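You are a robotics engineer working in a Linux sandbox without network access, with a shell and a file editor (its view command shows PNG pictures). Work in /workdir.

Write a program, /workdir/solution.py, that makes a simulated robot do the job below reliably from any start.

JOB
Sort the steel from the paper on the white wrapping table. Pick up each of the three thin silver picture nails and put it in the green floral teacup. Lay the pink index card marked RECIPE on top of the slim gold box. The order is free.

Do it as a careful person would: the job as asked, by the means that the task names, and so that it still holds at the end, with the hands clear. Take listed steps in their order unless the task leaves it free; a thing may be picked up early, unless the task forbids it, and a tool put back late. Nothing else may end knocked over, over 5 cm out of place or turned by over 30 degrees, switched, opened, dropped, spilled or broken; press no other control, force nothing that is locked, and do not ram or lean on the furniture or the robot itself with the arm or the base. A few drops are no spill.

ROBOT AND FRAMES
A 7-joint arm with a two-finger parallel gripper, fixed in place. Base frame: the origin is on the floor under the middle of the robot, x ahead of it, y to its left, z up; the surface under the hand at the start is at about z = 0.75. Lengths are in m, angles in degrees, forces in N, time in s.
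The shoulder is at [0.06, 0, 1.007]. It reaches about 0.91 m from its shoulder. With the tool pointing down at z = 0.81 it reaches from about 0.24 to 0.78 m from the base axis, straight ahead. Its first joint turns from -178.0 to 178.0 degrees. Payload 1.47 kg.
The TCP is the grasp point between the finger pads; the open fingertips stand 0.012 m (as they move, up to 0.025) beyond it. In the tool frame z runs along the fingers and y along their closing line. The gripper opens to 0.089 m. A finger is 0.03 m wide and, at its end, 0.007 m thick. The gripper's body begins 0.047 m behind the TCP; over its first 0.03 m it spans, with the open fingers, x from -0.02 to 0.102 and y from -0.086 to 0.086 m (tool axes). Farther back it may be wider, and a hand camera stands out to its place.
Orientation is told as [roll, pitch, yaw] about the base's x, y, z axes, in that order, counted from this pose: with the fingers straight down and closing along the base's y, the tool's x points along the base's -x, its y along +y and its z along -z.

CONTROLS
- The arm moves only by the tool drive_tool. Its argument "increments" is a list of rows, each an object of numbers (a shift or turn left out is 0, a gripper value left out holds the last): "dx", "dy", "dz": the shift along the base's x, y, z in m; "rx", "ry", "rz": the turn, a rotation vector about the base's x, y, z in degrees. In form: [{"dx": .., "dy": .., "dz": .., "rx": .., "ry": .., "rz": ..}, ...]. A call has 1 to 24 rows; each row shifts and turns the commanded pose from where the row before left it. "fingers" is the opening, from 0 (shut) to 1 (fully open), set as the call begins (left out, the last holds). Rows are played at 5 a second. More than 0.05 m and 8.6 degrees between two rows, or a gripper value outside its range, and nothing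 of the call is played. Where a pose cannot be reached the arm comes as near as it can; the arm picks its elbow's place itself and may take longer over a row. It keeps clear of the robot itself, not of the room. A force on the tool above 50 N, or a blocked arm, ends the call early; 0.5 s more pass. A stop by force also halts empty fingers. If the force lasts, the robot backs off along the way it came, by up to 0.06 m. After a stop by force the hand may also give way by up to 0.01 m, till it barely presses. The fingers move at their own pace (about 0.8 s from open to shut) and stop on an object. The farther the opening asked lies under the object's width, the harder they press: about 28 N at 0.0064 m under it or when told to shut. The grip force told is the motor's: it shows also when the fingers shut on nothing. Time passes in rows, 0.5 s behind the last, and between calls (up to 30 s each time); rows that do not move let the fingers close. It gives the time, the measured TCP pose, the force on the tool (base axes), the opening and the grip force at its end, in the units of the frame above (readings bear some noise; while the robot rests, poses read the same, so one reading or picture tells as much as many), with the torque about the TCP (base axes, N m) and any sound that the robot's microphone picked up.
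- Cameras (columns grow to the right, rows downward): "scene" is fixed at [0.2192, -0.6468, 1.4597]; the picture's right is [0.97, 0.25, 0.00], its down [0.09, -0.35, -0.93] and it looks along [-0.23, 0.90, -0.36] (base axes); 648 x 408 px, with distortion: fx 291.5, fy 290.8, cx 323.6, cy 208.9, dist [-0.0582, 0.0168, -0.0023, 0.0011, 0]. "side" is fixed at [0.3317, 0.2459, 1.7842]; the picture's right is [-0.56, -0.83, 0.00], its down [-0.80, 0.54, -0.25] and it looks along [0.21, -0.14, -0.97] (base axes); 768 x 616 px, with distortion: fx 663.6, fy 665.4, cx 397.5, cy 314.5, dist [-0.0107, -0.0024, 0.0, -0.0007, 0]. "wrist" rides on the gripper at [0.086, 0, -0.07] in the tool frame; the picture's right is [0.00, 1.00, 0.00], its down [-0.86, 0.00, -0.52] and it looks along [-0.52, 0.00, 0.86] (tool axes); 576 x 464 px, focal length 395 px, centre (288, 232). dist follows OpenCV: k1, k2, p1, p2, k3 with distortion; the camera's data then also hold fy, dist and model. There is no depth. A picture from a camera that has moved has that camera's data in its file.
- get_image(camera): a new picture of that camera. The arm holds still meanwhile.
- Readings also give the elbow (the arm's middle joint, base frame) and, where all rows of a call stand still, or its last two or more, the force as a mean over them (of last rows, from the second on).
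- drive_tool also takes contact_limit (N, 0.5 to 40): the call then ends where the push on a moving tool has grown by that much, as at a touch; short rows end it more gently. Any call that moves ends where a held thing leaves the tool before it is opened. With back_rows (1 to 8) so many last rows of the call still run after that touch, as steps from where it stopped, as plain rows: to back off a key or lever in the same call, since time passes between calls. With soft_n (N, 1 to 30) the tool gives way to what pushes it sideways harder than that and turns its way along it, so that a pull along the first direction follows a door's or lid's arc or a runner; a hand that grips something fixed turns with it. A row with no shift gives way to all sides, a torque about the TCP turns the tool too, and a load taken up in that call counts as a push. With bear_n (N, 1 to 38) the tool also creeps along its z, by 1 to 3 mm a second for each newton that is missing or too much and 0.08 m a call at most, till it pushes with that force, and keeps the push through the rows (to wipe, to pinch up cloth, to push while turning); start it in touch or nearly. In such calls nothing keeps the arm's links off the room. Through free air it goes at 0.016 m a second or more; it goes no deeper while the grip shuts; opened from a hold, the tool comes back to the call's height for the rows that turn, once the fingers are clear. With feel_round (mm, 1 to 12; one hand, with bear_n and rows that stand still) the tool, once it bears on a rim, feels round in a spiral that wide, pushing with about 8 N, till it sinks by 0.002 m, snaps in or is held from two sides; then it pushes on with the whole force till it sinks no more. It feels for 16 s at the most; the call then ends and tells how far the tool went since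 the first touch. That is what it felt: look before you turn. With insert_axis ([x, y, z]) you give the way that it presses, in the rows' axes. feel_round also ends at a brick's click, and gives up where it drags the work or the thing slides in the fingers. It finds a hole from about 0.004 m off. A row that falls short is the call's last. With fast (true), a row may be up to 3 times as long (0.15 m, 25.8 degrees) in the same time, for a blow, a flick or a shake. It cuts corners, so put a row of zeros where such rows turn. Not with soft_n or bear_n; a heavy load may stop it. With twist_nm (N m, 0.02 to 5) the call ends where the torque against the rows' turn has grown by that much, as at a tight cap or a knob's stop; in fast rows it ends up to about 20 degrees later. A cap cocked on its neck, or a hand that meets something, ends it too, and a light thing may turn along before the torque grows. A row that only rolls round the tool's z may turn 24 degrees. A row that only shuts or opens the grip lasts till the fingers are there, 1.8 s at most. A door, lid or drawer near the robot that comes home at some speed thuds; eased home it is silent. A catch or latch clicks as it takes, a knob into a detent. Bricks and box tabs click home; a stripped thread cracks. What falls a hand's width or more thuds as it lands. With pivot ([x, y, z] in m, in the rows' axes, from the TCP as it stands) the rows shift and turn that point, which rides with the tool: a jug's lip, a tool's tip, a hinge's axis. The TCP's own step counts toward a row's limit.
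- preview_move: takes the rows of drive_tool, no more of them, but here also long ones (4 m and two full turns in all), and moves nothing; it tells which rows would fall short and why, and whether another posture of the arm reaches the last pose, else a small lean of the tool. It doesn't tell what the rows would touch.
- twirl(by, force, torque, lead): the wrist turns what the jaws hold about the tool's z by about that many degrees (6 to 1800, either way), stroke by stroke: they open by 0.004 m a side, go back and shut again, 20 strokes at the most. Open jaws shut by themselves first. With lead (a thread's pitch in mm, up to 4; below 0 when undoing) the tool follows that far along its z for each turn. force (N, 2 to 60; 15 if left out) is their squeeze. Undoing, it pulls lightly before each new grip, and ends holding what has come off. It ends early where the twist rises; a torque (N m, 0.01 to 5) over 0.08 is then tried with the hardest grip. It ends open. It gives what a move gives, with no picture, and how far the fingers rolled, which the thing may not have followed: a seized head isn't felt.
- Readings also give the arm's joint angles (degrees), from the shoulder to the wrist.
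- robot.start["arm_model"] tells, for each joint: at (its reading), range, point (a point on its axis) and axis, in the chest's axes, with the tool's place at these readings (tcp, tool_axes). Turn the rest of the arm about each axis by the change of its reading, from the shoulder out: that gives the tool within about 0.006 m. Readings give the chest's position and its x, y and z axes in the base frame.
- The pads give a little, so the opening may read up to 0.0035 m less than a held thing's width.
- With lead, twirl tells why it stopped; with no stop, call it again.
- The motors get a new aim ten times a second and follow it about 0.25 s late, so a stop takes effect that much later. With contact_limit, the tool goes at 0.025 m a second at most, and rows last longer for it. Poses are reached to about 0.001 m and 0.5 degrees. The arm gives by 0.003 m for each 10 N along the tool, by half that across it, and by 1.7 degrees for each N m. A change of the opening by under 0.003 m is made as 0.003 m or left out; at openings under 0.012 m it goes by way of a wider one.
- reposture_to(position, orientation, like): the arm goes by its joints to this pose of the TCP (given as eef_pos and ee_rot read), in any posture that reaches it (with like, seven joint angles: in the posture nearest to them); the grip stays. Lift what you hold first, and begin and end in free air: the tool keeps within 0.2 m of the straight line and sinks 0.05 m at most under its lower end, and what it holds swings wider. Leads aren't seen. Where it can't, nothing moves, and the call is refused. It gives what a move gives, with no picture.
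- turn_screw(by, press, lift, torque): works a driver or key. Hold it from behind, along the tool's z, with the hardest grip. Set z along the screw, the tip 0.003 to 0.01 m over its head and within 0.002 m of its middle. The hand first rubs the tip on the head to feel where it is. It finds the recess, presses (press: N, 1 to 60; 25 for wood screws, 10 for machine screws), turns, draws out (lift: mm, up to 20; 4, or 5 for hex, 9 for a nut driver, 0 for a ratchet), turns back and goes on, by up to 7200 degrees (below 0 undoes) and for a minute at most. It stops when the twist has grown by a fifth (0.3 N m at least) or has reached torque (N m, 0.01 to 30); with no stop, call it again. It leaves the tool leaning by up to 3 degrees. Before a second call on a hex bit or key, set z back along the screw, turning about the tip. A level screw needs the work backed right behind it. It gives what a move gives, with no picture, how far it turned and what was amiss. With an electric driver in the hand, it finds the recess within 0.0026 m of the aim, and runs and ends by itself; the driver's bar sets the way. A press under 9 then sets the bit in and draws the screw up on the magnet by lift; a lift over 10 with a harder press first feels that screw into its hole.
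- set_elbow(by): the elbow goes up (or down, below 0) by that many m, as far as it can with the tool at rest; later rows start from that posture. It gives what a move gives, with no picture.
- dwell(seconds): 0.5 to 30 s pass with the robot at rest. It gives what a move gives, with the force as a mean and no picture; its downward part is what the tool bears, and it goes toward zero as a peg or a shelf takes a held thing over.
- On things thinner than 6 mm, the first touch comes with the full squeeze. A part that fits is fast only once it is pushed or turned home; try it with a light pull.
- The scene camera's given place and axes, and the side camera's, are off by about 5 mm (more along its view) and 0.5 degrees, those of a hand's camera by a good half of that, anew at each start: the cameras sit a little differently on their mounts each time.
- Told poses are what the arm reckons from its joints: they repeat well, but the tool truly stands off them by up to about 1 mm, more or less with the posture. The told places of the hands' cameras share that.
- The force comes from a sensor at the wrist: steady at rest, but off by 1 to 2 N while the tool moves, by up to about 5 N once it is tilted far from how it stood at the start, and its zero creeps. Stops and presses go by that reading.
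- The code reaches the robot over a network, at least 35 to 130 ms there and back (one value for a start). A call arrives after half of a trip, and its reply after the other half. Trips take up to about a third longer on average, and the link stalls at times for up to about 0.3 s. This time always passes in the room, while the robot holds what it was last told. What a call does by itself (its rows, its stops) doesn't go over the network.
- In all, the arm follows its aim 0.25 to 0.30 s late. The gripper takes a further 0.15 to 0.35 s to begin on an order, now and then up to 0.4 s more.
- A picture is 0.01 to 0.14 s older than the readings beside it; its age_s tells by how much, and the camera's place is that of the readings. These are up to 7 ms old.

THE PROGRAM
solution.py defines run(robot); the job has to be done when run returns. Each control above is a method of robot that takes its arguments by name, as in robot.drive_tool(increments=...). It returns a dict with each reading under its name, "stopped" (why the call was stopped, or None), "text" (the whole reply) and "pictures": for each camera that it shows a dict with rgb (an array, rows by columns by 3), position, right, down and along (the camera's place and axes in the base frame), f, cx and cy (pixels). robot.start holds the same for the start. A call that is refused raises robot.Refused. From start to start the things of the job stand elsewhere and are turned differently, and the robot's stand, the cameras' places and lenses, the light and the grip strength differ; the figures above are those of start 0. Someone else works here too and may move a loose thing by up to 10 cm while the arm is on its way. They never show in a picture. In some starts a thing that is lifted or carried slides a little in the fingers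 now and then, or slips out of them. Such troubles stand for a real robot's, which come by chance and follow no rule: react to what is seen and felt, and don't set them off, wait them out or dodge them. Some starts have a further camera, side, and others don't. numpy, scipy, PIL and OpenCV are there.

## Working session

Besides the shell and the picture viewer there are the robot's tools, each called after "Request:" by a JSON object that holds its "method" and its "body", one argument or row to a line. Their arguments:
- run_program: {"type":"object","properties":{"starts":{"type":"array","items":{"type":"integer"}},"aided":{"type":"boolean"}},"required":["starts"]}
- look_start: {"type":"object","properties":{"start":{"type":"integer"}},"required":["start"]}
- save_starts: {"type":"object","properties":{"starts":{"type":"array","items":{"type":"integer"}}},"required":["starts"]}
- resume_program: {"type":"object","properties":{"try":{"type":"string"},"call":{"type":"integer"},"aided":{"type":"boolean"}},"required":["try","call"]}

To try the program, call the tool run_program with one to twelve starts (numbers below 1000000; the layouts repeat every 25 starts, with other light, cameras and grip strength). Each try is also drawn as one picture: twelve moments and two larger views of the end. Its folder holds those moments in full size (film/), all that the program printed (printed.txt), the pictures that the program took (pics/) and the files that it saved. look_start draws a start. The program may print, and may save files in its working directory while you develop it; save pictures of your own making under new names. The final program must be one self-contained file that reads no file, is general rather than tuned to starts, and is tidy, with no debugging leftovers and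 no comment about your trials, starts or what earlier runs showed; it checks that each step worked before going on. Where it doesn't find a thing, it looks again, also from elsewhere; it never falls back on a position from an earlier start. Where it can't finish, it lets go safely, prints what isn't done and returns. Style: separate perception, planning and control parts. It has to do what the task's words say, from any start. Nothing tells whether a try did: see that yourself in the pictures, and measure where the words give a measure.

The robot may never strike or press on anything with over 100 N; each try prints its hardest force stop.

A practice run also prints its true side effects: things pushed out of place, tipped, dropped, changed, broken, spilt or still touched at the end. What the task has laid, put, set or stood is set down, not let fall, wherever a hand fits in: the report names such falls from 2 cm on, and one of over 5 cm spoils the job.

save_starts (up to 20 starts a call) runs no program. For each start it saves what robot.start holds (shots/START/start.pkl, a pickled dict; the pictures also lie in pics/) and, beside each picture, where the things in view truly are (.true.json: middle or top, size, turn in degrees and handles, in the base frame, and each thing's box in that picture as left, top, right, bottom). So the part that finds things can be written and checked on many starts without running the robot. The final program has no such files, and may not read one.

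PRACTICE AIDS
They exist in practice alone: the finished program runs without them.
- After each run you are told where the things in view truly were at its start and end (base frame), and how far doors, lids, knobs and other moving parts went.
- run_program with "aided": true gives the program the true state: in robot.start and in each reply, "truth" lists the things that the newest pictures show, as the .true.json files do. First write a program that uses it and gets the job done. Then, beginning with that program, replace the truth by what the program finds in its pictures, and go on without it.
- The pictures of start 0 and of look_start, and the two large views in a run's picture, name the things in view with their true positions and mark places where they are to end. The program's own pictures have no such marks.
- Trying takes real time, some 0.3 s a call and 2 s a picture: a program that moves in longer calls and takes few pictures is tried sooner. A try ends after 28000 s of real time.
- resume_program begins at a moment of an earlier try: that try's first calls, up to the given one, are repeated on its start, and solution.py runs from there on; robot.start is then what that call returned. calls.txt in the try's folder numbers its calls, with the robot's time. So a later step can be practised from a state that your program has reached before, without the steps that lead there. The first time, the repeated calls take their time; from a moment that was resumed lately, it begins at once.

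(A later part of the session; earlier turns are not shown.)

```bash
cd /workdir && ls && wc -l src/*.py && cat src/a_common.py src/f_plan.py
```

```text
build.sh
dev.sh
devlib.py
devtail.py
exp_1.py
exp_2.py
exp_3.py
exp_4.py
exp_5.py
exp_6.py
exp_head.py
k_all.py
kin.py
pics
runs
shots
show_truth.py
sol.py
solution.py
src
start0
t_all.py
t_fing.py
t_nail.py
t_nail2.py
t_plan.py
t_slab.py
v1.py
v2.py
v3.py
v4.py
v5.py
v6.py
view
  106 src/a_common.py
  148 src/b_photo.py
   94 src/c_nails.py
  119 src/d_things.py
   94 src/e_table.py
  287 src/f_plan.py
  117 src/g_control.py
  284 src/h_job.py
 1249 total
"""Put three picture nails into the teacup and lay the index card on the gold box.

The nails are pinched from above and lowered into the cup. The card is too thin to be
pinched off the table, so it is pushed part way over the table's edge, taken by its faces
with a level hand, and lowered onto the box. Everything is found with the wrist camera.

A hand pose is [x, y, z, heading, lean, roll]: the TCP, the bearing of the hand's camera
side, the swing of the fingers toward that side, and the roll about the tool's x.
"""
import contextlib
import itertools
from collections import namedtuple

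import cv2
import numpy as np
from scipy import ndimage, optimize, stats
from scipy.spatial.transform import Rotation

# ======================================================================================
# The things of the job and the robot (m, degrees)
# ======================================================================================

TABLE_Z = 0.75
CARD_SIZE = (0.127, 0.076, 0.0023)
BOX_SIZE = (0.125, 0.060, 0.016)
CUP_RADIUS, CUP_HEIGHT, CUP_HANDLE_REACH = 0.039, 0.056, 0.068
RIM_Z = TABLE_Z + CUP_HEIGHT
FLAT_HEIGHT, TALL_HEIGHT = 0.016, 0.155
NAIL_COUNT = 3
NAIL_LENGTHS = (0.034, 0.086)
NAIL_THICKNESS, LONG_NAIL = 0.004, 0.062
NAIL_Z = TABLE_Z + NAIL_THICKNESS / 2

SHOULDER, SHOULDER_Z = np.array([0.06, 0.0]), 1.007
WRIST_LENGTH, WRIST_OFFSET, WRIST_SPANS = 0.247, 0.076, (0.15, 0.638)
HALF_TURN = Rotation.from_euler("z", 180, degrees=True)
MAX_ROWS = 24
FULL_OPENING = 0.089
CAMERA_IN_TOOL = np.array([0.086, 0.0, -0.07])
CAMERA_SLANT = 31.0
FINGERTIPS_IN_CAMERA, FINGERTIP_SPACING = np.array([0.0, 0.0186, 0.1032]), 0.0958

PUSH_OPENING, PUSH_FACE, PUSH_GAP = 0.5, 0.009, 0.009
DOCK_INSET, DOCK_SPAN = 0.031, (0.41, 0.57)
CARD_OPENING, CARD_PITCH = 0.35, 28.0

Item = namedtuple("Item", "xy yaw length score")


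def unit(bearing):
    angle = np.radians(bearing)
    return np.stack([np.cos(angle), np.sin(angle)], axis=-1)


def bearing_of(vector):
    return float(np.degrees(np.arctan2(vector[1], vector[0])))


def azimuth(point):
    return bearing_of(np.asarray(point[:2]) - SHOULDER)


def wrap(angle, period=360.0):
    return (angle + period / 2) % period - period / 2


def distance(a, b):
    return float(np.linalg.norm(np.asarray(a[:2]) - np.asarray(b[:2])))


def tool_axes(pose):
    turn = Rotation.from_euler("ZYX", [pose[3], -pose[4], pose[5]], degrees=True)
    return turn.as_matrix() * [1, -1, -1]


def pose_placing(tool_point, point, heading, lean=0.0, roll=0.0):
    """The hand pose that brings a point of the tool frame to a point of the room."""
    pose = np.array([0.0, 0.0, 0.0, heading, lean, roll])
    pose[:3] = np.asarray(point) - tool_axes(pose) @ tool_point
    return pose


def raised(pose, by):
    return pose + [0, 0, by, 0, 0, 0]


def shifted(pose, xy):
    return pose + [xy[0], xy[1], 0, 0, 0, 0]


def fingertip_reach(width):
    """How far the fingertips stand beyond the TCP at an opening."""
    return float(np.interp(width, [0, 0.013, 0.027, 0.053, 0.07, 0.089],
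                           [0.0247, 0.0253, 0.0251, 0.0226, 0.019, 0.0125]))


def box_corners(low, high):
    return np.array(list(itertools.product(*zip(low, high))))


def slab_distance(xy, slab, size):
    """How far points lie outside a slab's outline (below zero: inside)."""
    local = (xy - slab.xy) @ np.array([unit(slab.yaw), unit(slab.yaw + 90)]).T
    return (np.abs(local) - np.array(size[:2]) / 2).max(axis=-1)




# ======================================================================================
# Planning
# ======================================================================================

Grasp = namedtuple("Grasp", "pose opening middle")
Stroke = namedtuple("Stroke", "bearing setback curvature length")


def wrist_span(pose):
    """The distance from the shoulder to the wrist that a pose asks of the arm."""
    along = tool_axes(pose)[:, 2]
    offset = pose[:3] - WRIST_LENGTH * along - [*SHOULDER, SHOULDER_Z]
    return float(np.hypot(offset @ along, np.linalg.norm(np.cross(offset, along)) - WRIST_OFFSET))


def in_reach(pose):
    return WRIST_SPANS[0] < wrist_span(pose) < WRIST_SPANS[1] and abs(wrist_turn(pose)) < 155


def wrist_turn(pose):
    return wrap(pose[3] - azimuth(pose))


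def drawn_into_reach(pose):
    """The pose, shifted toward or away from the shoulder as far as the arm needs."""
    outward = np.r_[unit(azimuth(pose)), 0, 0, 0, 0]
    for _ in range(60):
        span = wrist_span(pose)
        if WRIST_SPANS[0] <= span <= WRIST_SPANS[1]:
            break
        pose = pose + outward * (0.004 if span < WRIST_SPANS[0] else -0.004)
    return pose


def hand_hull(opening):
    """Points on the hand's hull in the tool frame; the first sixteen are on the fingers."""
    inner = opening * FULL_OPENING / 2
    tip = fingertip_reach(2 * inner)
    rings = [(-0.009, 0.009, inner + 0.007, tip), (-0.015, 0.015, inner + 0.012, tip - 0.025),
             (-0.012, 0.012, inner + 0.026, -0.03), (-0.02, 0.02, max(0.05, inner + 0.042), -0.052),
             (0.07, 0.11, 0.018, -0.052), (0.07, 0.11, 0.018, -0.098), (-0.057, 0.037, 0.05, -0.1),
             (-0.045, 0.045, 0.045, -0.17), (-0.045, 0.045, 0.045, -0.25)]
    return np.array([(x, y, z) for low, high, half, z in rings
                     for x, y in itertools.product((low, (low + high) / 2, high), (-half, 0, half))
                     if y or x in (low, high)])


def in_room(pose, tool_points):
    return pose[:3] + tool_points @ tool_axes(pose).T


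def crowding(table, pose, opening, with_cup=True):
    """A cost for how near the fingers and the rest of the hand come to other things."""
    room = table.clearance(in_room(pose, hand_hull(opening)), with_cup)
    return 70 * np.clip(0.008 - room[:16].min(), 0, 0.03) + 30 * np.clip(0.02 - room[16:].min(), 0, 0.06)


def ranked(options):
    return [option for _, option in sorted(options, key=lambda pair: pair[0])]


def sweep(start, goal, step, turn=7.5):
    """Evenly spaced poses after a start up to a goal, on an arc about the shoulder."""
    ends = [np.r_[distance(pose, SHOULDER), azimuth(pose), pose[2], wrist_turn(pose), pose[4:]]
            for pose in (start, goal)]
    for count in itertools.count(1):
        polar = np.linspace(*ends, count + 1)
        poses = np.c_[SHOULDER + polar[:, :1] * unit(polar[:, 1]), polar[:, 2],
                      polar[:, 1] + polar[:, 3], polar[:, 4:]]
        rows = increments(poses)
        if np.linalg.norm(rows[:, :3], axis=1).max() < step and np.linalg.norm(rows[:, 3:], axis=1).max() < turn:
            return list(poses[1:])


def increments(poses):
    """Shifts and rotation vectors from each pose to the next."""
    poses = np.asarray(poses)
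    turns = Rotation.from_euler("ZYX", poses[:, 3:] * [1, -1, 1], degrees=True)
    return np.c_[np.diff(poses[:, :3], axis=0), (turns[1:] * turns[:-1].inv()).as_rotvec(degrees=True)]


def route(start, goal, table, hull, step):
    """Up, across and down again, as low as the things on the table allow."""
    def cruising(pose, height):
        return drawn_into_reach(raised(pose, max(0.0, TABLE_Z + height - in_room(pose, hull)[:, 2].min())))

    for height in (0.085, 0.11, 0.14, 0.18):
        up, over = cruising(start, height), cruising(goal, height)
        across = [cruising(pose, height) for pose in sweep(up, over, step)]
        if table is None or min(table.clearance(in_room(pose, hull)).min() for pose in across) > 0.02:
            break
    corners = [start, up, *across, goal]
    return [pose for a, b in zip(corners, corners[1:]) if np.abs(increments([a, b])).max() > 1e-4
            for pose in sweep(a, b, step * 1.1, 8.2)]


def view_pose(xy, height):
    """The hand pose from which the camera sees a spot from above, clear of the fingers."""
    heading = azimuth(xy)
    lean = np.interp(distance(xy, SHOULDER), [0.24, 0.4], [6, CAMERA_SLANT])
    spot = xy + unit(heading) * height * np.tan(np.radians(max(CAMERA_SLANT - lean - 7, -4)))
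    return drawn_into_reach(pose_placing(CAMERA_IN_TOOL, [*spot, TABLE_Z + height], heading, lean))


def survey_poses(round_number):
    """Views that together cover the table within reach; each round they lie a little elsewhere."""
    turn, height = ((0, 0.38), (-10, 0.36), (10, 0.34))[round_number % 3]
    rings = ((0.35, (65, 28, -8, -45)), (0.62, (-27, 0, 27, 54)))
    return [drawn_into_reach(pose_placing(CAMERA_IN_TOOL, [*(SHOULDER + radius * unit(bearing + turn)),
                                                           TABLE_Z + height], bearing + turn, CAMERA_SLANT))
            for radius, bearings in rings for bearing in bearings]


def nail_grasps(nail, table):
    """Ways to pinch a nail, the best first. A long nail is taken toward one end."""
    options = []
    for end, skew, lean, opening in itertools.product(
            (0, 180), (0, -15, 15, -30, 30), (0, 10, -10, 20, -20, 30), (0.28, 0.19)):
        heading = nail.yaw + end + skew
        offset = 0.0 if nail.length < LONG_NAIL else -0.019 if lean > 0 else 0.019
        spot = nail.xy + offset * unit(nail.yaw + end)
        low_corner = [-0.008 * np.sign(lean), 0, fingertip_reach(opening * FULL_OPENING)]
        pose = pose_placing(low_corner, [*spot, TABLE_Z], heading, lean)
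        if in_reach(pose) and in_reach(raised(pose, 0.03)):
            middle = (np.r_[spot - offset * unit(heading), NAIL_Z] - pose[:3]) @ tool_axes(pose)
            cost = (crowding(table, pose, opening) + (skew / 30) ** 2 + abs(skew) / 60 + abs(lean) / 35
                    + 0.5 * (wrist_turn(pose) / 150) ** 2 + (0.15 + abs(skew) / 30) * (opening < 0.25))
            options.append((cost, Grasp(pose, opening, middle)))
    return ranked(options)


def nail_releases(nail, grasp, cup, table):
    """Poses that hold a nail low in the cup, the best first. A long nail goes in aslant."""
    if nail.length < LONG_NAIL:
        lean, shift, height = np.clip(grasp.pose[4], -10, 10), 0.0, 0.021
    else:
        free_end = np.sign(grasp.middle[0])
        lean, shift, height = grasp.pose[4] - 45 * free_end, -0.006 * free_end, 0.041
    options = []
    for turn in range(-150, 151, 30):
        heading = azimuth(cup.xy) + turn
        pose = pose_placing(grasp.middle, [*(cup.xy + shift * unit(heading)), TABLE_Z + height], heading, lean)
        if in_reach(pose) and in_reach(raised(pose, 0.06)):
            cramped = max(0.0, 0.3 - wrist_span(pose))
            options.append((crowding(table, pose, 0.17, False) + 0.4 * (turn / 150) ** 2 + 8 * cramped, pose))
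    return ranked(options)


def arc(xy, bearing, curvature, length):
    """Where an arc ends, and its bearing there."""
    turn = curvature * length
    chord = length * np.sinc(turn / (2 * np.pi))
    return xy + chord[..., None] * unit(bearing + np.degrees(turn) / 2), bearing + np.degrees(turn)


def docked(xy, yaw, table, slack=0.0):
    """Whether a card juts end first over the near edge, where a level hand has room for it."""
    return ((np.abs(table.inset(xy) - DOCK_INSET) < 0.0032 + 0.004 * slack)
            & (np.abs(wrap(yaw - table.edge.yaw, 180)) < 6 + 7 * slack)
            & (np.abs(xy[..., 1] - np.mean(DOCK_SPAN)) < np.ptp(DOCK_SPAN) / 2 + 0.02 * slack))


def room_for_card(xy, bearing, half_length, half_width, table):
    """How near the outline of a card, turned to a bearing, comes to other things."""
    outline = np.array([(a, b) for a in (-1, -0.5, 0, 0.5, 1) for b in (-1, -0.5, 0, 0.5, 1)
                        if max(abs(a), abs(b)) == 1]) * [half_length, half_width]
    ahead, left = np.float32(unit(bearing)), np.float32(unit(bearing + 90))
    to_things = np.minimum(table.to_flat, table.to_cup)
    return np.min([ROOM.read(to_things, xy + a * ahead + b * left) for a, b in outline], axis=0)


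def room_for_pusher(xy, bearing, table):
    """How near two fingertips that push along a bearing come to other things or their limits."""
    left = unit(bearing + 90)
    radius = np.linalg.norm(xy - SHOULDER, axis=-1)
    inner_finger = table.inset(xy) + 0.025 * np.abs(left @ unit(table.edge.yaw))
    rooms = [ROOM.read(table.to_tall, xy) - 0.045, radius - 0.235, 0.71 - radius, inner_finger - 0.011]
    for side in (-1, 1):
        rooms += [ROOM.read(table.to_flat, xy + side * 0.025 * left) - 0.01,
                  ROOM.read(table.to_cup, xy + side * 0.033 * left) - 0.018]
    return np.min(rooms, axis=0)


def plan_stroke(card, table):
    """The first of the pushes that bring the card to its dock, found by a beam search."""
    curvatures = np.array([0.0, -2, 2, -4.5, 4.5, -7, 7])[:, None]
    lengths = np.arange(1, 51) * 0.006
    least_room = min(0.004, room_for_card(card.xy, card.yaw, *np.array(CARD_SIZE[:2]) / 2, table) - 0.005)
    least_inset = min(0.055, table.inset(card.xy) - 0.003)
    beam = np.array([[*card.xy, card.yaw, 0.0, np.nan, 0, 0, 0]])
    best = None
    for _ in range(8):
        reached = []
        for side in range(4):
            setback, half_width = (np.array(CARD_SIZE[:2]) / 2)[::-1 if side % 2 else 1]
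            start, bearing = beam[:, None, None, :2], beam[:, None, None, 2] + 90 * side
            xy, ahead = arc(start, bearing, curvatures, lengths)
            card_room = room_for_card(xy, ahead, setback, half_width, table)
            hand_room = np.minimum(
                room_for_pusher(xy - (setback + PUSH_FACE) * unit(ahead), ahead, table),
                room_for_pusher(start - (setback + PUSH_FACE + PUSH_GAP) * unit(bearing), bearing, table))
            outward = unit(ahead) @ unit(table.edge.yaw) < -0.9
            possible = ((card_room > least_room) & (hand_room > 0) & (np.abs(curvatures * lengths) < 1.6)
                        & (table.inset(xy) > np.where(outward, min(DOCK_INSET - 0.004, least_inset), least_inset)))
            tightness = np.maximum(0.02 - card_room, 0) + np.maximum(0.012 - hand_room, 0)
            cost = (beam[:, None, None, 3] + 1 + lengths * (1.5 + 0.15 * np.abs(curvatures))
                    + 3 * np.cumsum(tightness, axis=-1))
            state, bend, step = np.nonzero(np.logical_and.accumulate(possible, axis=-1))
            stroke = np.c_[bearing[state, 0, 0], np.full(len(state), setback), curvatures[bend, 0], lengths[step]]
            first = np.where(np.isnan(beam[state, 4:5]), stroke, beam[state, 4:])
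            reached.append(np.c_[xy[state, bend, step], ahead[state, bend, step] - 90 * side,
                                 cost[state, bend, step], first])
        reached = np.vstack(reached)
        done = reached[docked(reached[:, :2], reached[:, 2], table)]
        if len(done):
            done[:, 3] += np.abs(wrap(done[:, 2] - table.edge.yaw, 180)) / 60
            best = min([*done] if best is None else [best, *done], key=lambda row: row[3])
        beam = most_promising(reached if best is None else reached[reached[:, 3] + 1 < best[3]], table)
        if not len(beam):
            break
    return None if best is None else Stroke(*best[4:])


def most_promising(states, table):
    """The cheapest state in each cell of place and turn, cut to those nearest the dock."""
    aside = np.maximum(np.abs(states[:, 1] - np.mean(DOCK_SPAN)) - np.ptp(DOCK_SPAN) / 2, 0)
    askew = np.abs(wrap(states[:, 2] - table.edge.yaw, 180)) / 90
    states = states[np.argsort(states[:, 3] + 7 * aside + 0.8 * askew + 2 * table.inset(states[:, :2]))]
    cells = np.floor(np.c_[states[:, :2] / 0.03, states[:, 2] % 180 / 15]) @ [1e4, 1e2, 1]
    return states[np.sort(np.unique(cells, return_index=True)[1])[:250]]


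def push_paths(card, stroke, table):
    """The hand's poses along a stroke, fingertips on the table, either way round; the best first."""
    count = int(np.ceil(stroke.length / 0.012))
    xy, bearings = arc(card.xy, stroke.bearing, stroke.curvature, np.linspace(0, stroke.length, count + 1))
    xy = xy - (stroke.setback + PUSH_FACE) * unit(bearings)
    xy, bearings = np.vstack([xy[0] - PUSH_GAP * unit(bearings[0]), xy]), np.r_[bearings[0], bearings]
    height = TABLE_Z + fingertip_reach(PUSH_OPENING * FULL_OPENING)
    options = []
    for flip in (0, 180):
        path = [np.r_[point, height, bearing + flip, 0, 0] for point, bearing in zip(xy, bearings)]
        twist = max(abs(wrist_turn(pose)) for pose in path)
        if twist < 165:
            options.append((twist / 150 + max(crowding(table, pose, PUSH_OPENING) for pose in path), path))
    return ranked(options)


def level_pose(tool_point, point, bearing, pitch=0.0):
    """A hand that points along a bearing, pitched down, with its fingers one above the other."""
    return pose_placing(tool_point, point, bearing + 90, 0.0, pitch - 90)


def card_grasp(card, table):
    """The level grasp of a docked card, with the fingertips just short of the table's edge."""
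    bearing = table.edge.yaw + wrap(card.yaw - table.edge.yaw, 180)
    slant = np.radians(bearing - table.edge.yaw)
    beyond_tips = (table.inset(card.xy) + 0.008 + 0.009 * abs(np.sin(slant))) / np.cos(slant)
    middle = np.array([0, 0, fingertip_reach(CARD_OPENING * FULL_OPENING) + beyond_tips])
    return Grasp(level_pose(middle, [*card.xy, TABLE_Z + CARD_SIZE[2] / 2], bearing), CARD_OPENING, middle)


def card_releases(middle, box, table):
    """Poses that hold the card aslant with its far end on the box, the best first."""
    height = TABLE_Z + BOX_SIZE[2] + 0.002 + CARD_SIZE[0] / 2 * np.sin(np.radians(CARD_PITCH))
    options = []
    for turn in range(0, 360, 15):
        bearing = box.yaw + turn
        pose = level_pose(middle, [*(box.xy - 0.002 * unit(bearing)), height], bearing, CARD_PITCH)
        withdrawn = shifted(pose, -0.04 * unit(bearing))
        if all(map(in_reach, (pose, raised(pose, 0.04), withdrawn))):
            across = abs(wrap(turn, 180)) / 90
            inward = abs(wrap(bearing - azimuth(box.xy))) / 180
            crowded = crowding(table, pose, 1.0) + crowding(table, withdrawn, 1.0)
            options.append((crowded + 1.2 * across + inward ** 2, pose))
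    return ranked(options)


def free_spot(table, near):
    """A spot within easy reach that is far from all things and from the table's edge."""
    points = ROOM.points()
    room = np.min([table.to_flat, table.to_cup, table.inset(points), np.full(ROOM.shape, 0.15)], axis=0)
    awkward = np.abs(np.linalg.norm(points - SHOULDER, axis=-1) - 0.48)
    merit = room - np.maximum(awkward - 0.1, 0) - 0.05 * np.linalg.norm(points - near[:2], axis=-1)
    return ROOM.place(np.unravel_index(np.argmax(merit), merit.shape))
```

```bash
cd /workdir && cat src/g_control.py src/h_job.py devtail.py
```

```text
# ======================================================================================
# Control
# ======================================================================================

class Setback(Exception):
    """A step did not work; the job looks again and tries anew."""


class Arm:
    """The robot's controls, in terms of hand poses."""

    def __init__(self, robot):
        self.robot, self.reading = robot, robot.start
        self.opening = self.width / FULL_OPENING
        self.load = None

    @property
    def width(self):
        return self.reading["gripper_width"]

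    @property
    def pose(self):
        turn = Rotation.from_euler("xyz", self.reading["ee_rot"], degrees=True) * HALF_TURN
        heading, dip, roll = turn.as_euler("ZYX", degrees=True)
        return np.r_[self.reading["eef_pos"], heading, -dip, roll]

    def picture(self):
        return self.robot.get_image(camera="wrist")["pictures"]["wrist"]

    def face_outward(self):
        """Take up, on the spot, the posture from which the wrist can turn far both ways."""
        bearing = azimuth(self.pose)
        self.reading = self.robot.reposture_to(
            position=list(self.reading["eef_pos"]), orientation=[0.0, 0.0, wrap(bearing + 180)],
            like=[bearing, 0, 0, 90, 0, 90, 0])

    def rows(self, poses):
        return [dict(zip(("dx", "dy", "dz", "rx", "ry", "rz"), map(float, row)))
                for row in increments([self.pose, *poses])]

    def can_follow(self, poses):
        spaced = poses[::-1][::len(poses) // MAX_ROWS + 1][::-1]
        try:
            return "fall short" not in self.robot.preview_move(increments=self.rows(spaced))["text"]
        except self.robot.Refused:
            return False

    def follow(self, poses, **options):
        """Drive through poses; tells whether something stopped the hand on the way."""
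        rows = self.rows(poses)
        for first in range(0, len(rows), MAX_ROWS):
            self.reading = self.robot.drive_tool(increments=rows[first:first + MAX_ROWS], **options)
            self.check_load()
            if self.reading["stopped"]:
                return True
        return False

    def move(self, goal, step=0.04):
        if self.follow(sweep(self.pose, goal, step)):
            raise Setback("the hand was stopped")

    def rise(self):
        """Lift the hand straight up till the fingers are clear of the cup's height."""
        lack = RIM_Z + 0.05 - self.pose[2]
        if lack > 0.005:
            self.move(drawn_into_reach(raised(self.pose, lack)), 0.02)

    def travel(self, goal, table, opening=None):
        """Go to a pose over the things on the table, setting empty fingers on the way."""
        options = {}
        if opening is not None and opening != self.opening:
            self.rise()
            self.opening = options["fingers"] = opening
        for _ in range(3):
            path = self.route_to(goal, table)
            if path and self.follow(path, **options):
                raise Setback("the hand was stopped")
            miss = increments([self.pose, goal])[0]
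            if np.linalg.norm(miss[:3]) < 0.005 and np.linalg.norm(miss[3:]) < 3:
                return
        raise Setback("a pose is out of reach")

    def route_to(self, goal, table):
        hull = hand_hull(self.opening)
        if self.load is None:
            return route(self.pose, goal, table, hull, 0.044)
        return route(self.pose, goal, table, np.vstack([hull, self.load]), 0.03)

    def feel_to(self, goal, limit=3.0):
        """Creep toward a pose; tells whether the hand touched something first."""
        return self.follow(sweep(self.pose, goal, 0.0052), contact_limit=limit)

    def grip(self, opening):
        self.opening = opening
        self.reading = self.robot.drive_tool(increments=[{"dx": 0.0}], fingers=opening)

    def pinch(self, thickness, outline):
        """Shut the fingers on a thing of a known thickness, whose outline then rides along."""
        opening = self.opening
        self.grip(0.0)
        if not 0.5 * thickness < self.width < thickness + 0.003:
            self.grip(opening)
            raise Setback("the fingers did not get hold of it")
        self.load = outline

    def release(self, *openings):
        self.check_load()
        self.load = None
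        for opening in openings:
            self.grip(opening)

    def check_load(self):
        if self.load is not None and self.width < 0.001:
            self.load = None
            raise Setback("it slipped out of the fingers")


# ======================================================================================
# The job
# ======================================================================================

class Job:
    """Looks, plans and acts, and keeps what is known of the table."""

    def __init__(self, robot):
        self.arm = Arm(robot)
        self.failures = (Setback, robot.Refused)
        self.calibration = self.table = self.edge = self.cup = self.box = self.card = None
        self.loose_nails, self.nails_in_cup, self.card_on_box = [], 0, False
        self.surveys = 0

    # ---- looking ----

    def photo(self):
        return Photo(self.arm.picture(), self.arm.width, self.calibration)

    def look_at(self, xy, height=0.27):
        self.arm.travel(view_pose(xy, height), self.table, 1.0 if self.arm.load is None else None)
        return self.photo()

    def survey(self):
        """Look over the whole table and renew all that is known of it."""
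        shots = []
        for pose in survey_poses(self.surveys):
            self.arm.travel(pose, self.table, 1.0 if self.arm.load is None else None)
            shots.append((self.arm.picture(), self.arm.width))
        self.surveys += 1
        self.calibration = self.calibration or calibrate([picture for picture, _ in shots])
        photos = [Photo(*shot, self.calibration) for shot in shots]
        self.edge = find_edge(photos) or self.edge
        self.cup, self.box, self.card = find_cup(photos), find_box(photos), find_card(photos)
        self.loose_nails = find_nails(photos, self.cup)
        if self.edge:
            self.table = TableMap(photos, self.edge, self.cup, self.box)

    def look_for(self, name, find):
        """Find a thing anew from right above: where it was, else around there, else anywhere."""
        for _ in range(3):
            if getattr(self, name) is None or self.table is None:
                self.survey()
                continue
            spot = getattr(self, name).xy
            for height in (0.27, 0.38, 0.27):
                photo = self.look_at(spot, height)
                thing = find([photo])
                if thing and distance(thing.xy, spot) < 0.04:
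                    setattr(self, name, thing)
                    return photo
                spot = thing.xy if thing else spot
            setattr(self, name, None)
        raise Setback(f"the {name} is not to be found")

    def look_for_cup(self):
        photo = self.look_for("cup", find_cup)
        self.table.set_cup(self.cup)
        return photo

    def look_for_nail(self, nail):
        for height in (0.27, 0.33, 0.24):
            near = [other for other in find_nails([self.look_at(nail.xy, height)], self.cup)
                    if distance(other.xy, nail.xy) < 0.13 and abs(other.length - nail.length) < 0.02]
            if near:
                found = min(near, key=lambda other: distance(other.xy, nail.xy))
                if distance(found.xy, nail.xy) < 0.04:
                    return found
                nail = found
        raise Setback("a nail is no longer where it was")

    def first_in_reach(self, options, poses_of):
        """The first of some ranked options whose poses the robot itself says it can reach."""
        for option in options[:25]:
            first, *rest = poses_of(option)
            if self.arm.can_follow([*self.arm.route_to(first, self.table), *rest]):
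                return option
        raise Setback("no pose for it is in reach")

    def attempt(self, step, *arguments):
        """Run a step. If it fails, say why and get the hand empty and clear."""
        try:
            step(*arguments)
            return True
        except self.failures as failure:
            print("Setback:", failure)
            self.recover()
            return False

    def recover(self):
        for step in (self.arm.rise, self.put_back, self.arm.rise):
            with contextlib.suppress(*self.failures):
                step()

    def put_back(self):
        """Set whatever is still held down on a free spot of the table."""
        if self.arm.load is None:
            return
        held_level = self.arm.pose[5] < -45
        spot = free_spot(self.table, self.arm.pose)
        middle = self.arm.load.mean(axis=0)
        if held_level:
            pose = level_pose(middle, [*spot, TABLE_Z + 0.044], azimuth(spot) - 45, CARD_PITCH + 12)
        else:
            pose = pose_placing(middle, [*spot, NAIL_Z], azimuth(spot))
        self.arm.travel(raised(pose, 0.03), self.table)
        self.arm.feel_to(pose)
        self.arm.release(*((0.3, 0.6, 1.0) if held_level else (0.2,)))
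        if held_level:
            self.arm.move(shifted(pose, -0.05 * unit(pose[3] - 90)), 0.01)

    # ---- nails ----

    def sort_nails(self):
        for _ in range(5):
            if self.table and self.cup:
                for nail in sorted(self.loose_nails[:NAIL_COUNT + 1], key=lambda nail: nail.length):
                    any(self.attempt(self.move_nail, nail) for _ in range(2))
            self.attempt(self.survey)
            if not self.loose_nails and (self.nails_in_cup >= NAIL_COUNT or self.surveys > 3):
                return

    def move_nail(self, nail):
        nail = self.look_for_nail(nail)
        grasp = self.pick_nail(nail)
        self.lower_into_cup(nail, grasp)
        self.arm.release(0.17)
        self.arm.move(raised(self.arm.pose, 0.06), 0.015)
        photo = self.look_for_cup()
        if any(distance(other.xy, self.cup.xy) < 0.09 and not any(same_nail(other, known) for known in self.loose_nails)
               for other in find_nails([photo], self.cup)):
            raise Setback("the nail came down beside the cup")
        self.nails_in_cup += 1

    def pick_nail(self, nail):
        grasp = self.first_in_reach(nail_grasps(nail, self.table),
                                    lambda grasp: [raised(grasp.pose, 0.03), grasp.pose])
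        self.arm.travel(raised(grasp.pose, 0.03), self.table, grasp.opening)
        self.touch_table(grasp.pose)
        along = unit(grasp.pose[3]) @ tool_axes(grasp.pose)[:2]
        self.arm.pinch(NAIL_THICKNESS, grasp.middle + np.outer([-0.5, 0, 0.5], along) * nail.length)
        self.arm.move(raised(self.arm.pose, 0.03), 0.01)
        return grasp

    def touch_table(self, pose):
        """Lower the fingertips till they touch, and make sure that it is the table."""
        touched = self.arm.feel_to(raised(pose, -0.006))
        if not touched or self.arm.pose[2] > pose[2] + 0.0035:
            raise Setback("the fingers did not land on the bare table")

    def lower_into_cup(self, nail, grasp):
        for _ in range(4):
            self.look_for_cup()
            pose = self.first_in_reach(nail_releases(nail, grasp, self.cup, self.table),
                                       lambda pose: [raised(pose, 0.06), pose])
            self.arm.travel(raised(pose, 0.06), self.table)
            if rim_in_place(self.photo(), self.cup):
                self.arm.feel_to(pose, 2.5)
                if self.arm.pose[2] < pose[2] + 0.012 and rim_in_place(self.photo(), self.cup):
                    return
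                self.arm.move(raised(pose, 0.06), 0.015)
        raise Setback("the nail could not be lowered into the cup")

    # ---- card ----

    def lay_card(self):
        for _ in range(5):
            self.attempt(self.move_card)
            if self.card_on_box:
                return

    def move_card(self):
        if self.box is None:
            self.look_for("box", find_box)
        self.dock_card()
        grasp = self.take_card()
        self.lower_onto_box(grasp)
        self.check_card()

    def dock_card(self):
        """Push the card, stroke by stroke, till one end juts over the table's edge."""
        for _ in range(14):
            photo = self.look_for("card", find_card)
            if self.table.inset(self.card.xy) < 0.06:
                self.table.edge = find_edge([photo]) or self.edge
            if docked(self.card.xy, self.card.yaw, self.table, slack=1.0):
                return
            stroke = plan_stroke(self.card, self.table)
            if stroke is None:
                self.survey()
                raise Setback("there is no way to push the card to the edge")
            self.push(stroke)
        raise Setback("the card did not get to the edge")

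    def push(self, stroke):
        path = self.first_in_reach(push_paths(self.card, stroke, self.table),
                                   lambda path: [raised(path[0], 0.03), *path])
        self.arm.travel(raised(path[0], 0.03), self.table, PUSH_OPENING)
        self.touch_table(path[0])
        lift = self.arm.pose[2] + 0.0005 - path[0][2]
        blocked = self.arm.follow([raised(pose, lift) for pose in path], contact_limit=10)
        self.card = self.card._replace(xy=arc(self.card.xy, stroke.bearing, stroke.curvature,
                                              np.array(stroke.length))[0])
        back = -0.004 * unit(stroke.bearing + np.degrees(stroke.curvature * stroke.length))
        self.arm.move(raised(shifted(self.arm.pose, back), 0.004))
        if blocked:
            raise Setback("the push was blocked")

    def take_card(self):
        grasp = card_grasp(self.card, self.table)
        ahead = unit(grasp.pose[3] - 90)
        before = shifted(grasp.pose, -0.05 * ahead)
        self.arm.travel(level_pose(np.zeros(3), raised(before, 0.11)[:3], before[3] - 90, 35), self.table,
                        grasp.opening)
        card = find_card([self.photo()])
        if card is None or distance(card.xy, self.card.xy) > 0.015:
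            raise Setback("the card has moved")
        self.arm.move(raised(before, 0.07))
        self.arm.move(before, 0.02)
        try:
            self.arm.feel_to(grasp.pose)
            self.arm.pinch(CARD_SIZE[2], grasp.middle + box_corners(*np.outer(
                [-0.5, 0.5], [CARD_SIZE[1], CARD_SIZE[2], CARD_SIZE[0]])))
        except Setback:
            self.arm.move(before, 0.01)
            raise
        self.arm.move(raised(self.arm.pose, 0.04), 0.01)
        return grasp

    def lower_onto_box(self, grasp):
        for _ in range(4):
            pose = self.first_in_reach(card_releases(grasp.middle, self.box, self.table),
                                       lambda pose: [raised(pose, 0.04), pose])
            self.arm.travel(raised(pose, 0.04), self.table)
            box = find_box([self.photo()])
            if box is None:
                self.arm.travel(drawn_into_reach(raised(shifted(pose, -0.06 * unit(pose[3] - 90)), 0.16)), self.table)
                box = find_box([self.photo()])
            if box is None:
                raise Setback("the box is not to be found")
            if distance(box.xy, self.box.xy) < 0.008:
                self.arm.feel_to(pose)
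                self.arm.release(0.3, 0.6, 1.0)
                self.arm.move(shifted(self.arm.pose, -0.04 * unit(pose[3] - 90)), 0.01)
                self.card = self.card._replace(xy=self.box.xy)
                return
            self.box = box
        raise Setback("the box does not stay in place")

    def check_card(self):
        """The card has to lie over the box, and to look as large as it would at that height."""
        photo = self.look_for("card", find_card)
        card = find_card([photo], TABLE_Z + BOX_SIZE[2])
        self.card_on_box = bool(card and card.score > self.card.score
                                and slab_distance(card.xy, self.box, BOX_SIZE) < -0.005)
        if not self.card_on_box:
            self.survey()
            raise Setback("the card does not lie on the box")

    # ---- the whole ----

    def do(self):
        self.attempt(self.arm.face_outward)
        self.attempt(self.survey)
        self.sort_nails()
        self.lay_card()
        self.recover()

    def report(self):
        missing = max(NAIL_COUNT - self.nails_in_cup, len(self.loose_nails))
        if missing:
            print(f"Not done: {missing} of the nails are not known to be in the cup.")
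        if not self.card_on_box:
            print("Not done: the card does not lie on the gold box.")
        if self.card_on_box and not missing:
            print("Done: the nails are in the cup and the card lies on the gold box.")


def run(robot):
    job = Job(robot)
    job.do()
    job.report()


# ---- dev logging ----
import pickle as _pk, time as _time
_LOG = open("log.txt", "w"); _SHOTS = []
def _log(*a): print(*a, file=_LOG, flush=True)
def _r(x, n=3): return np.round(np.array(x, float), n).tolist()
def _item(i): return None if i is None else (_r(i.xy), None if i.yaw is None else round(float(i.yaw), 1), round(float(i.length), 3), round(float(i.score), 3))
class _Spy:
    def __init__(s, r): s.r = r; s.start = r.start; s.Refused = r.Refused; s.n = 0; s.last = r.start
    def __getattr__(s, name):
        def call(**k):
            s.n += 1
            try: r = getattr(s.r, name)(**k)
            except s.r.Refused as e: _log(s.n, name, "REFUSED", e); raise
            if name == "get_image":
                p = dict(r["pictures"]["wrist"]); p.pop("rgb"); _SHOTS.append(dict(n=s.n, width=s.last["gripper_width"], pos=s.last["eef_pos"], rot=s.last["ee_rot"], truth=r.get("truth"), pic=p))
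                _pk.dump(_SHOTS, open("shots.pkl", "wb")); _log(s.n, "   pic")
                if "truth" in r and s.last["eef_pos"][2] < 1.0 - .02:
                    _log("       T", [(t["name"][-4:], t["centre"], t.get("yaw"), t.get("tilt")) for t in r["truth"] if "centre" in t and t["name"][-3:] != "pen"])
            elif name == "preview_move":
                if "fall short" in r["text"]: _log(s.n, "   preview", r["text"][:160])
            else:
                s.last = r; o = {a: b for a, b in k.items() if a in ("fingers", "contact_limit")}
                _log(s.n, "   t%.0f" % r["time"], len(k.get("increments", [])), o or "", r["eef_pos"], _r(r["ee_rot"], 0), "F", r["force"], "w", r["gripper_width"], "q", np.round(r["joint angles"]).astype(int).tolist(), (r["stopped"] or "")[:110], r.get("sound") or r.get("sounds") or "")
            return r
        return call
def _wrap(cls, name, after=None):
    f = getattr(cls, name)
    def g(self, *a, **k):
        _log(">", name, [_item(x) if isinstance(x, Item) else (_r(x) if isinstance(x, Stroke) else x) for x in a if isinstance(x, (Item, str, Stroke))])
        try: r = f(self, *a, **k)
        except Exception as e: _log("<", name, "RAISED", repr(e)); raise
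        if after: _log("<", name, after(self, r))
        return r
    setattr(cls, name, g)
_wrap(Job, "survey", lambda j, r: dict(cup=_item(j.cup), box=_item(j.box), card=_item(j.card), edge=_item(j.edge), nails=[_item(n) for n in j.loose_nails], cal=_r(j.calibration.shift, 4)))
_wrap(Job, "look_for", lambda j, r: (_item(j.cup), _item(j.card)))
_wrap(Job, "look_for_nail", lambda j, r: _item(r))
_wrap(Job, "pick_nail", lambda j, r: (_r(r.pose), r.opening, _r(r.middle)))
_wrap(Job, "take_card", lambda j, r: (_r(r.pose), _r(r.middle)))
_wrap(Job, "lower_onto_box", lambda j, r: _item(j.box))
for _n in ("lower_into_cup", "push", "check_card", "recover", "dock_card"): _wrap(Job, _n)
def run(robot):
    job = Job(_Spy(robot)); job.do(); job.report(); _pk.dump(tuple(job.calibration), open("cal.pkl", "wb"))
```

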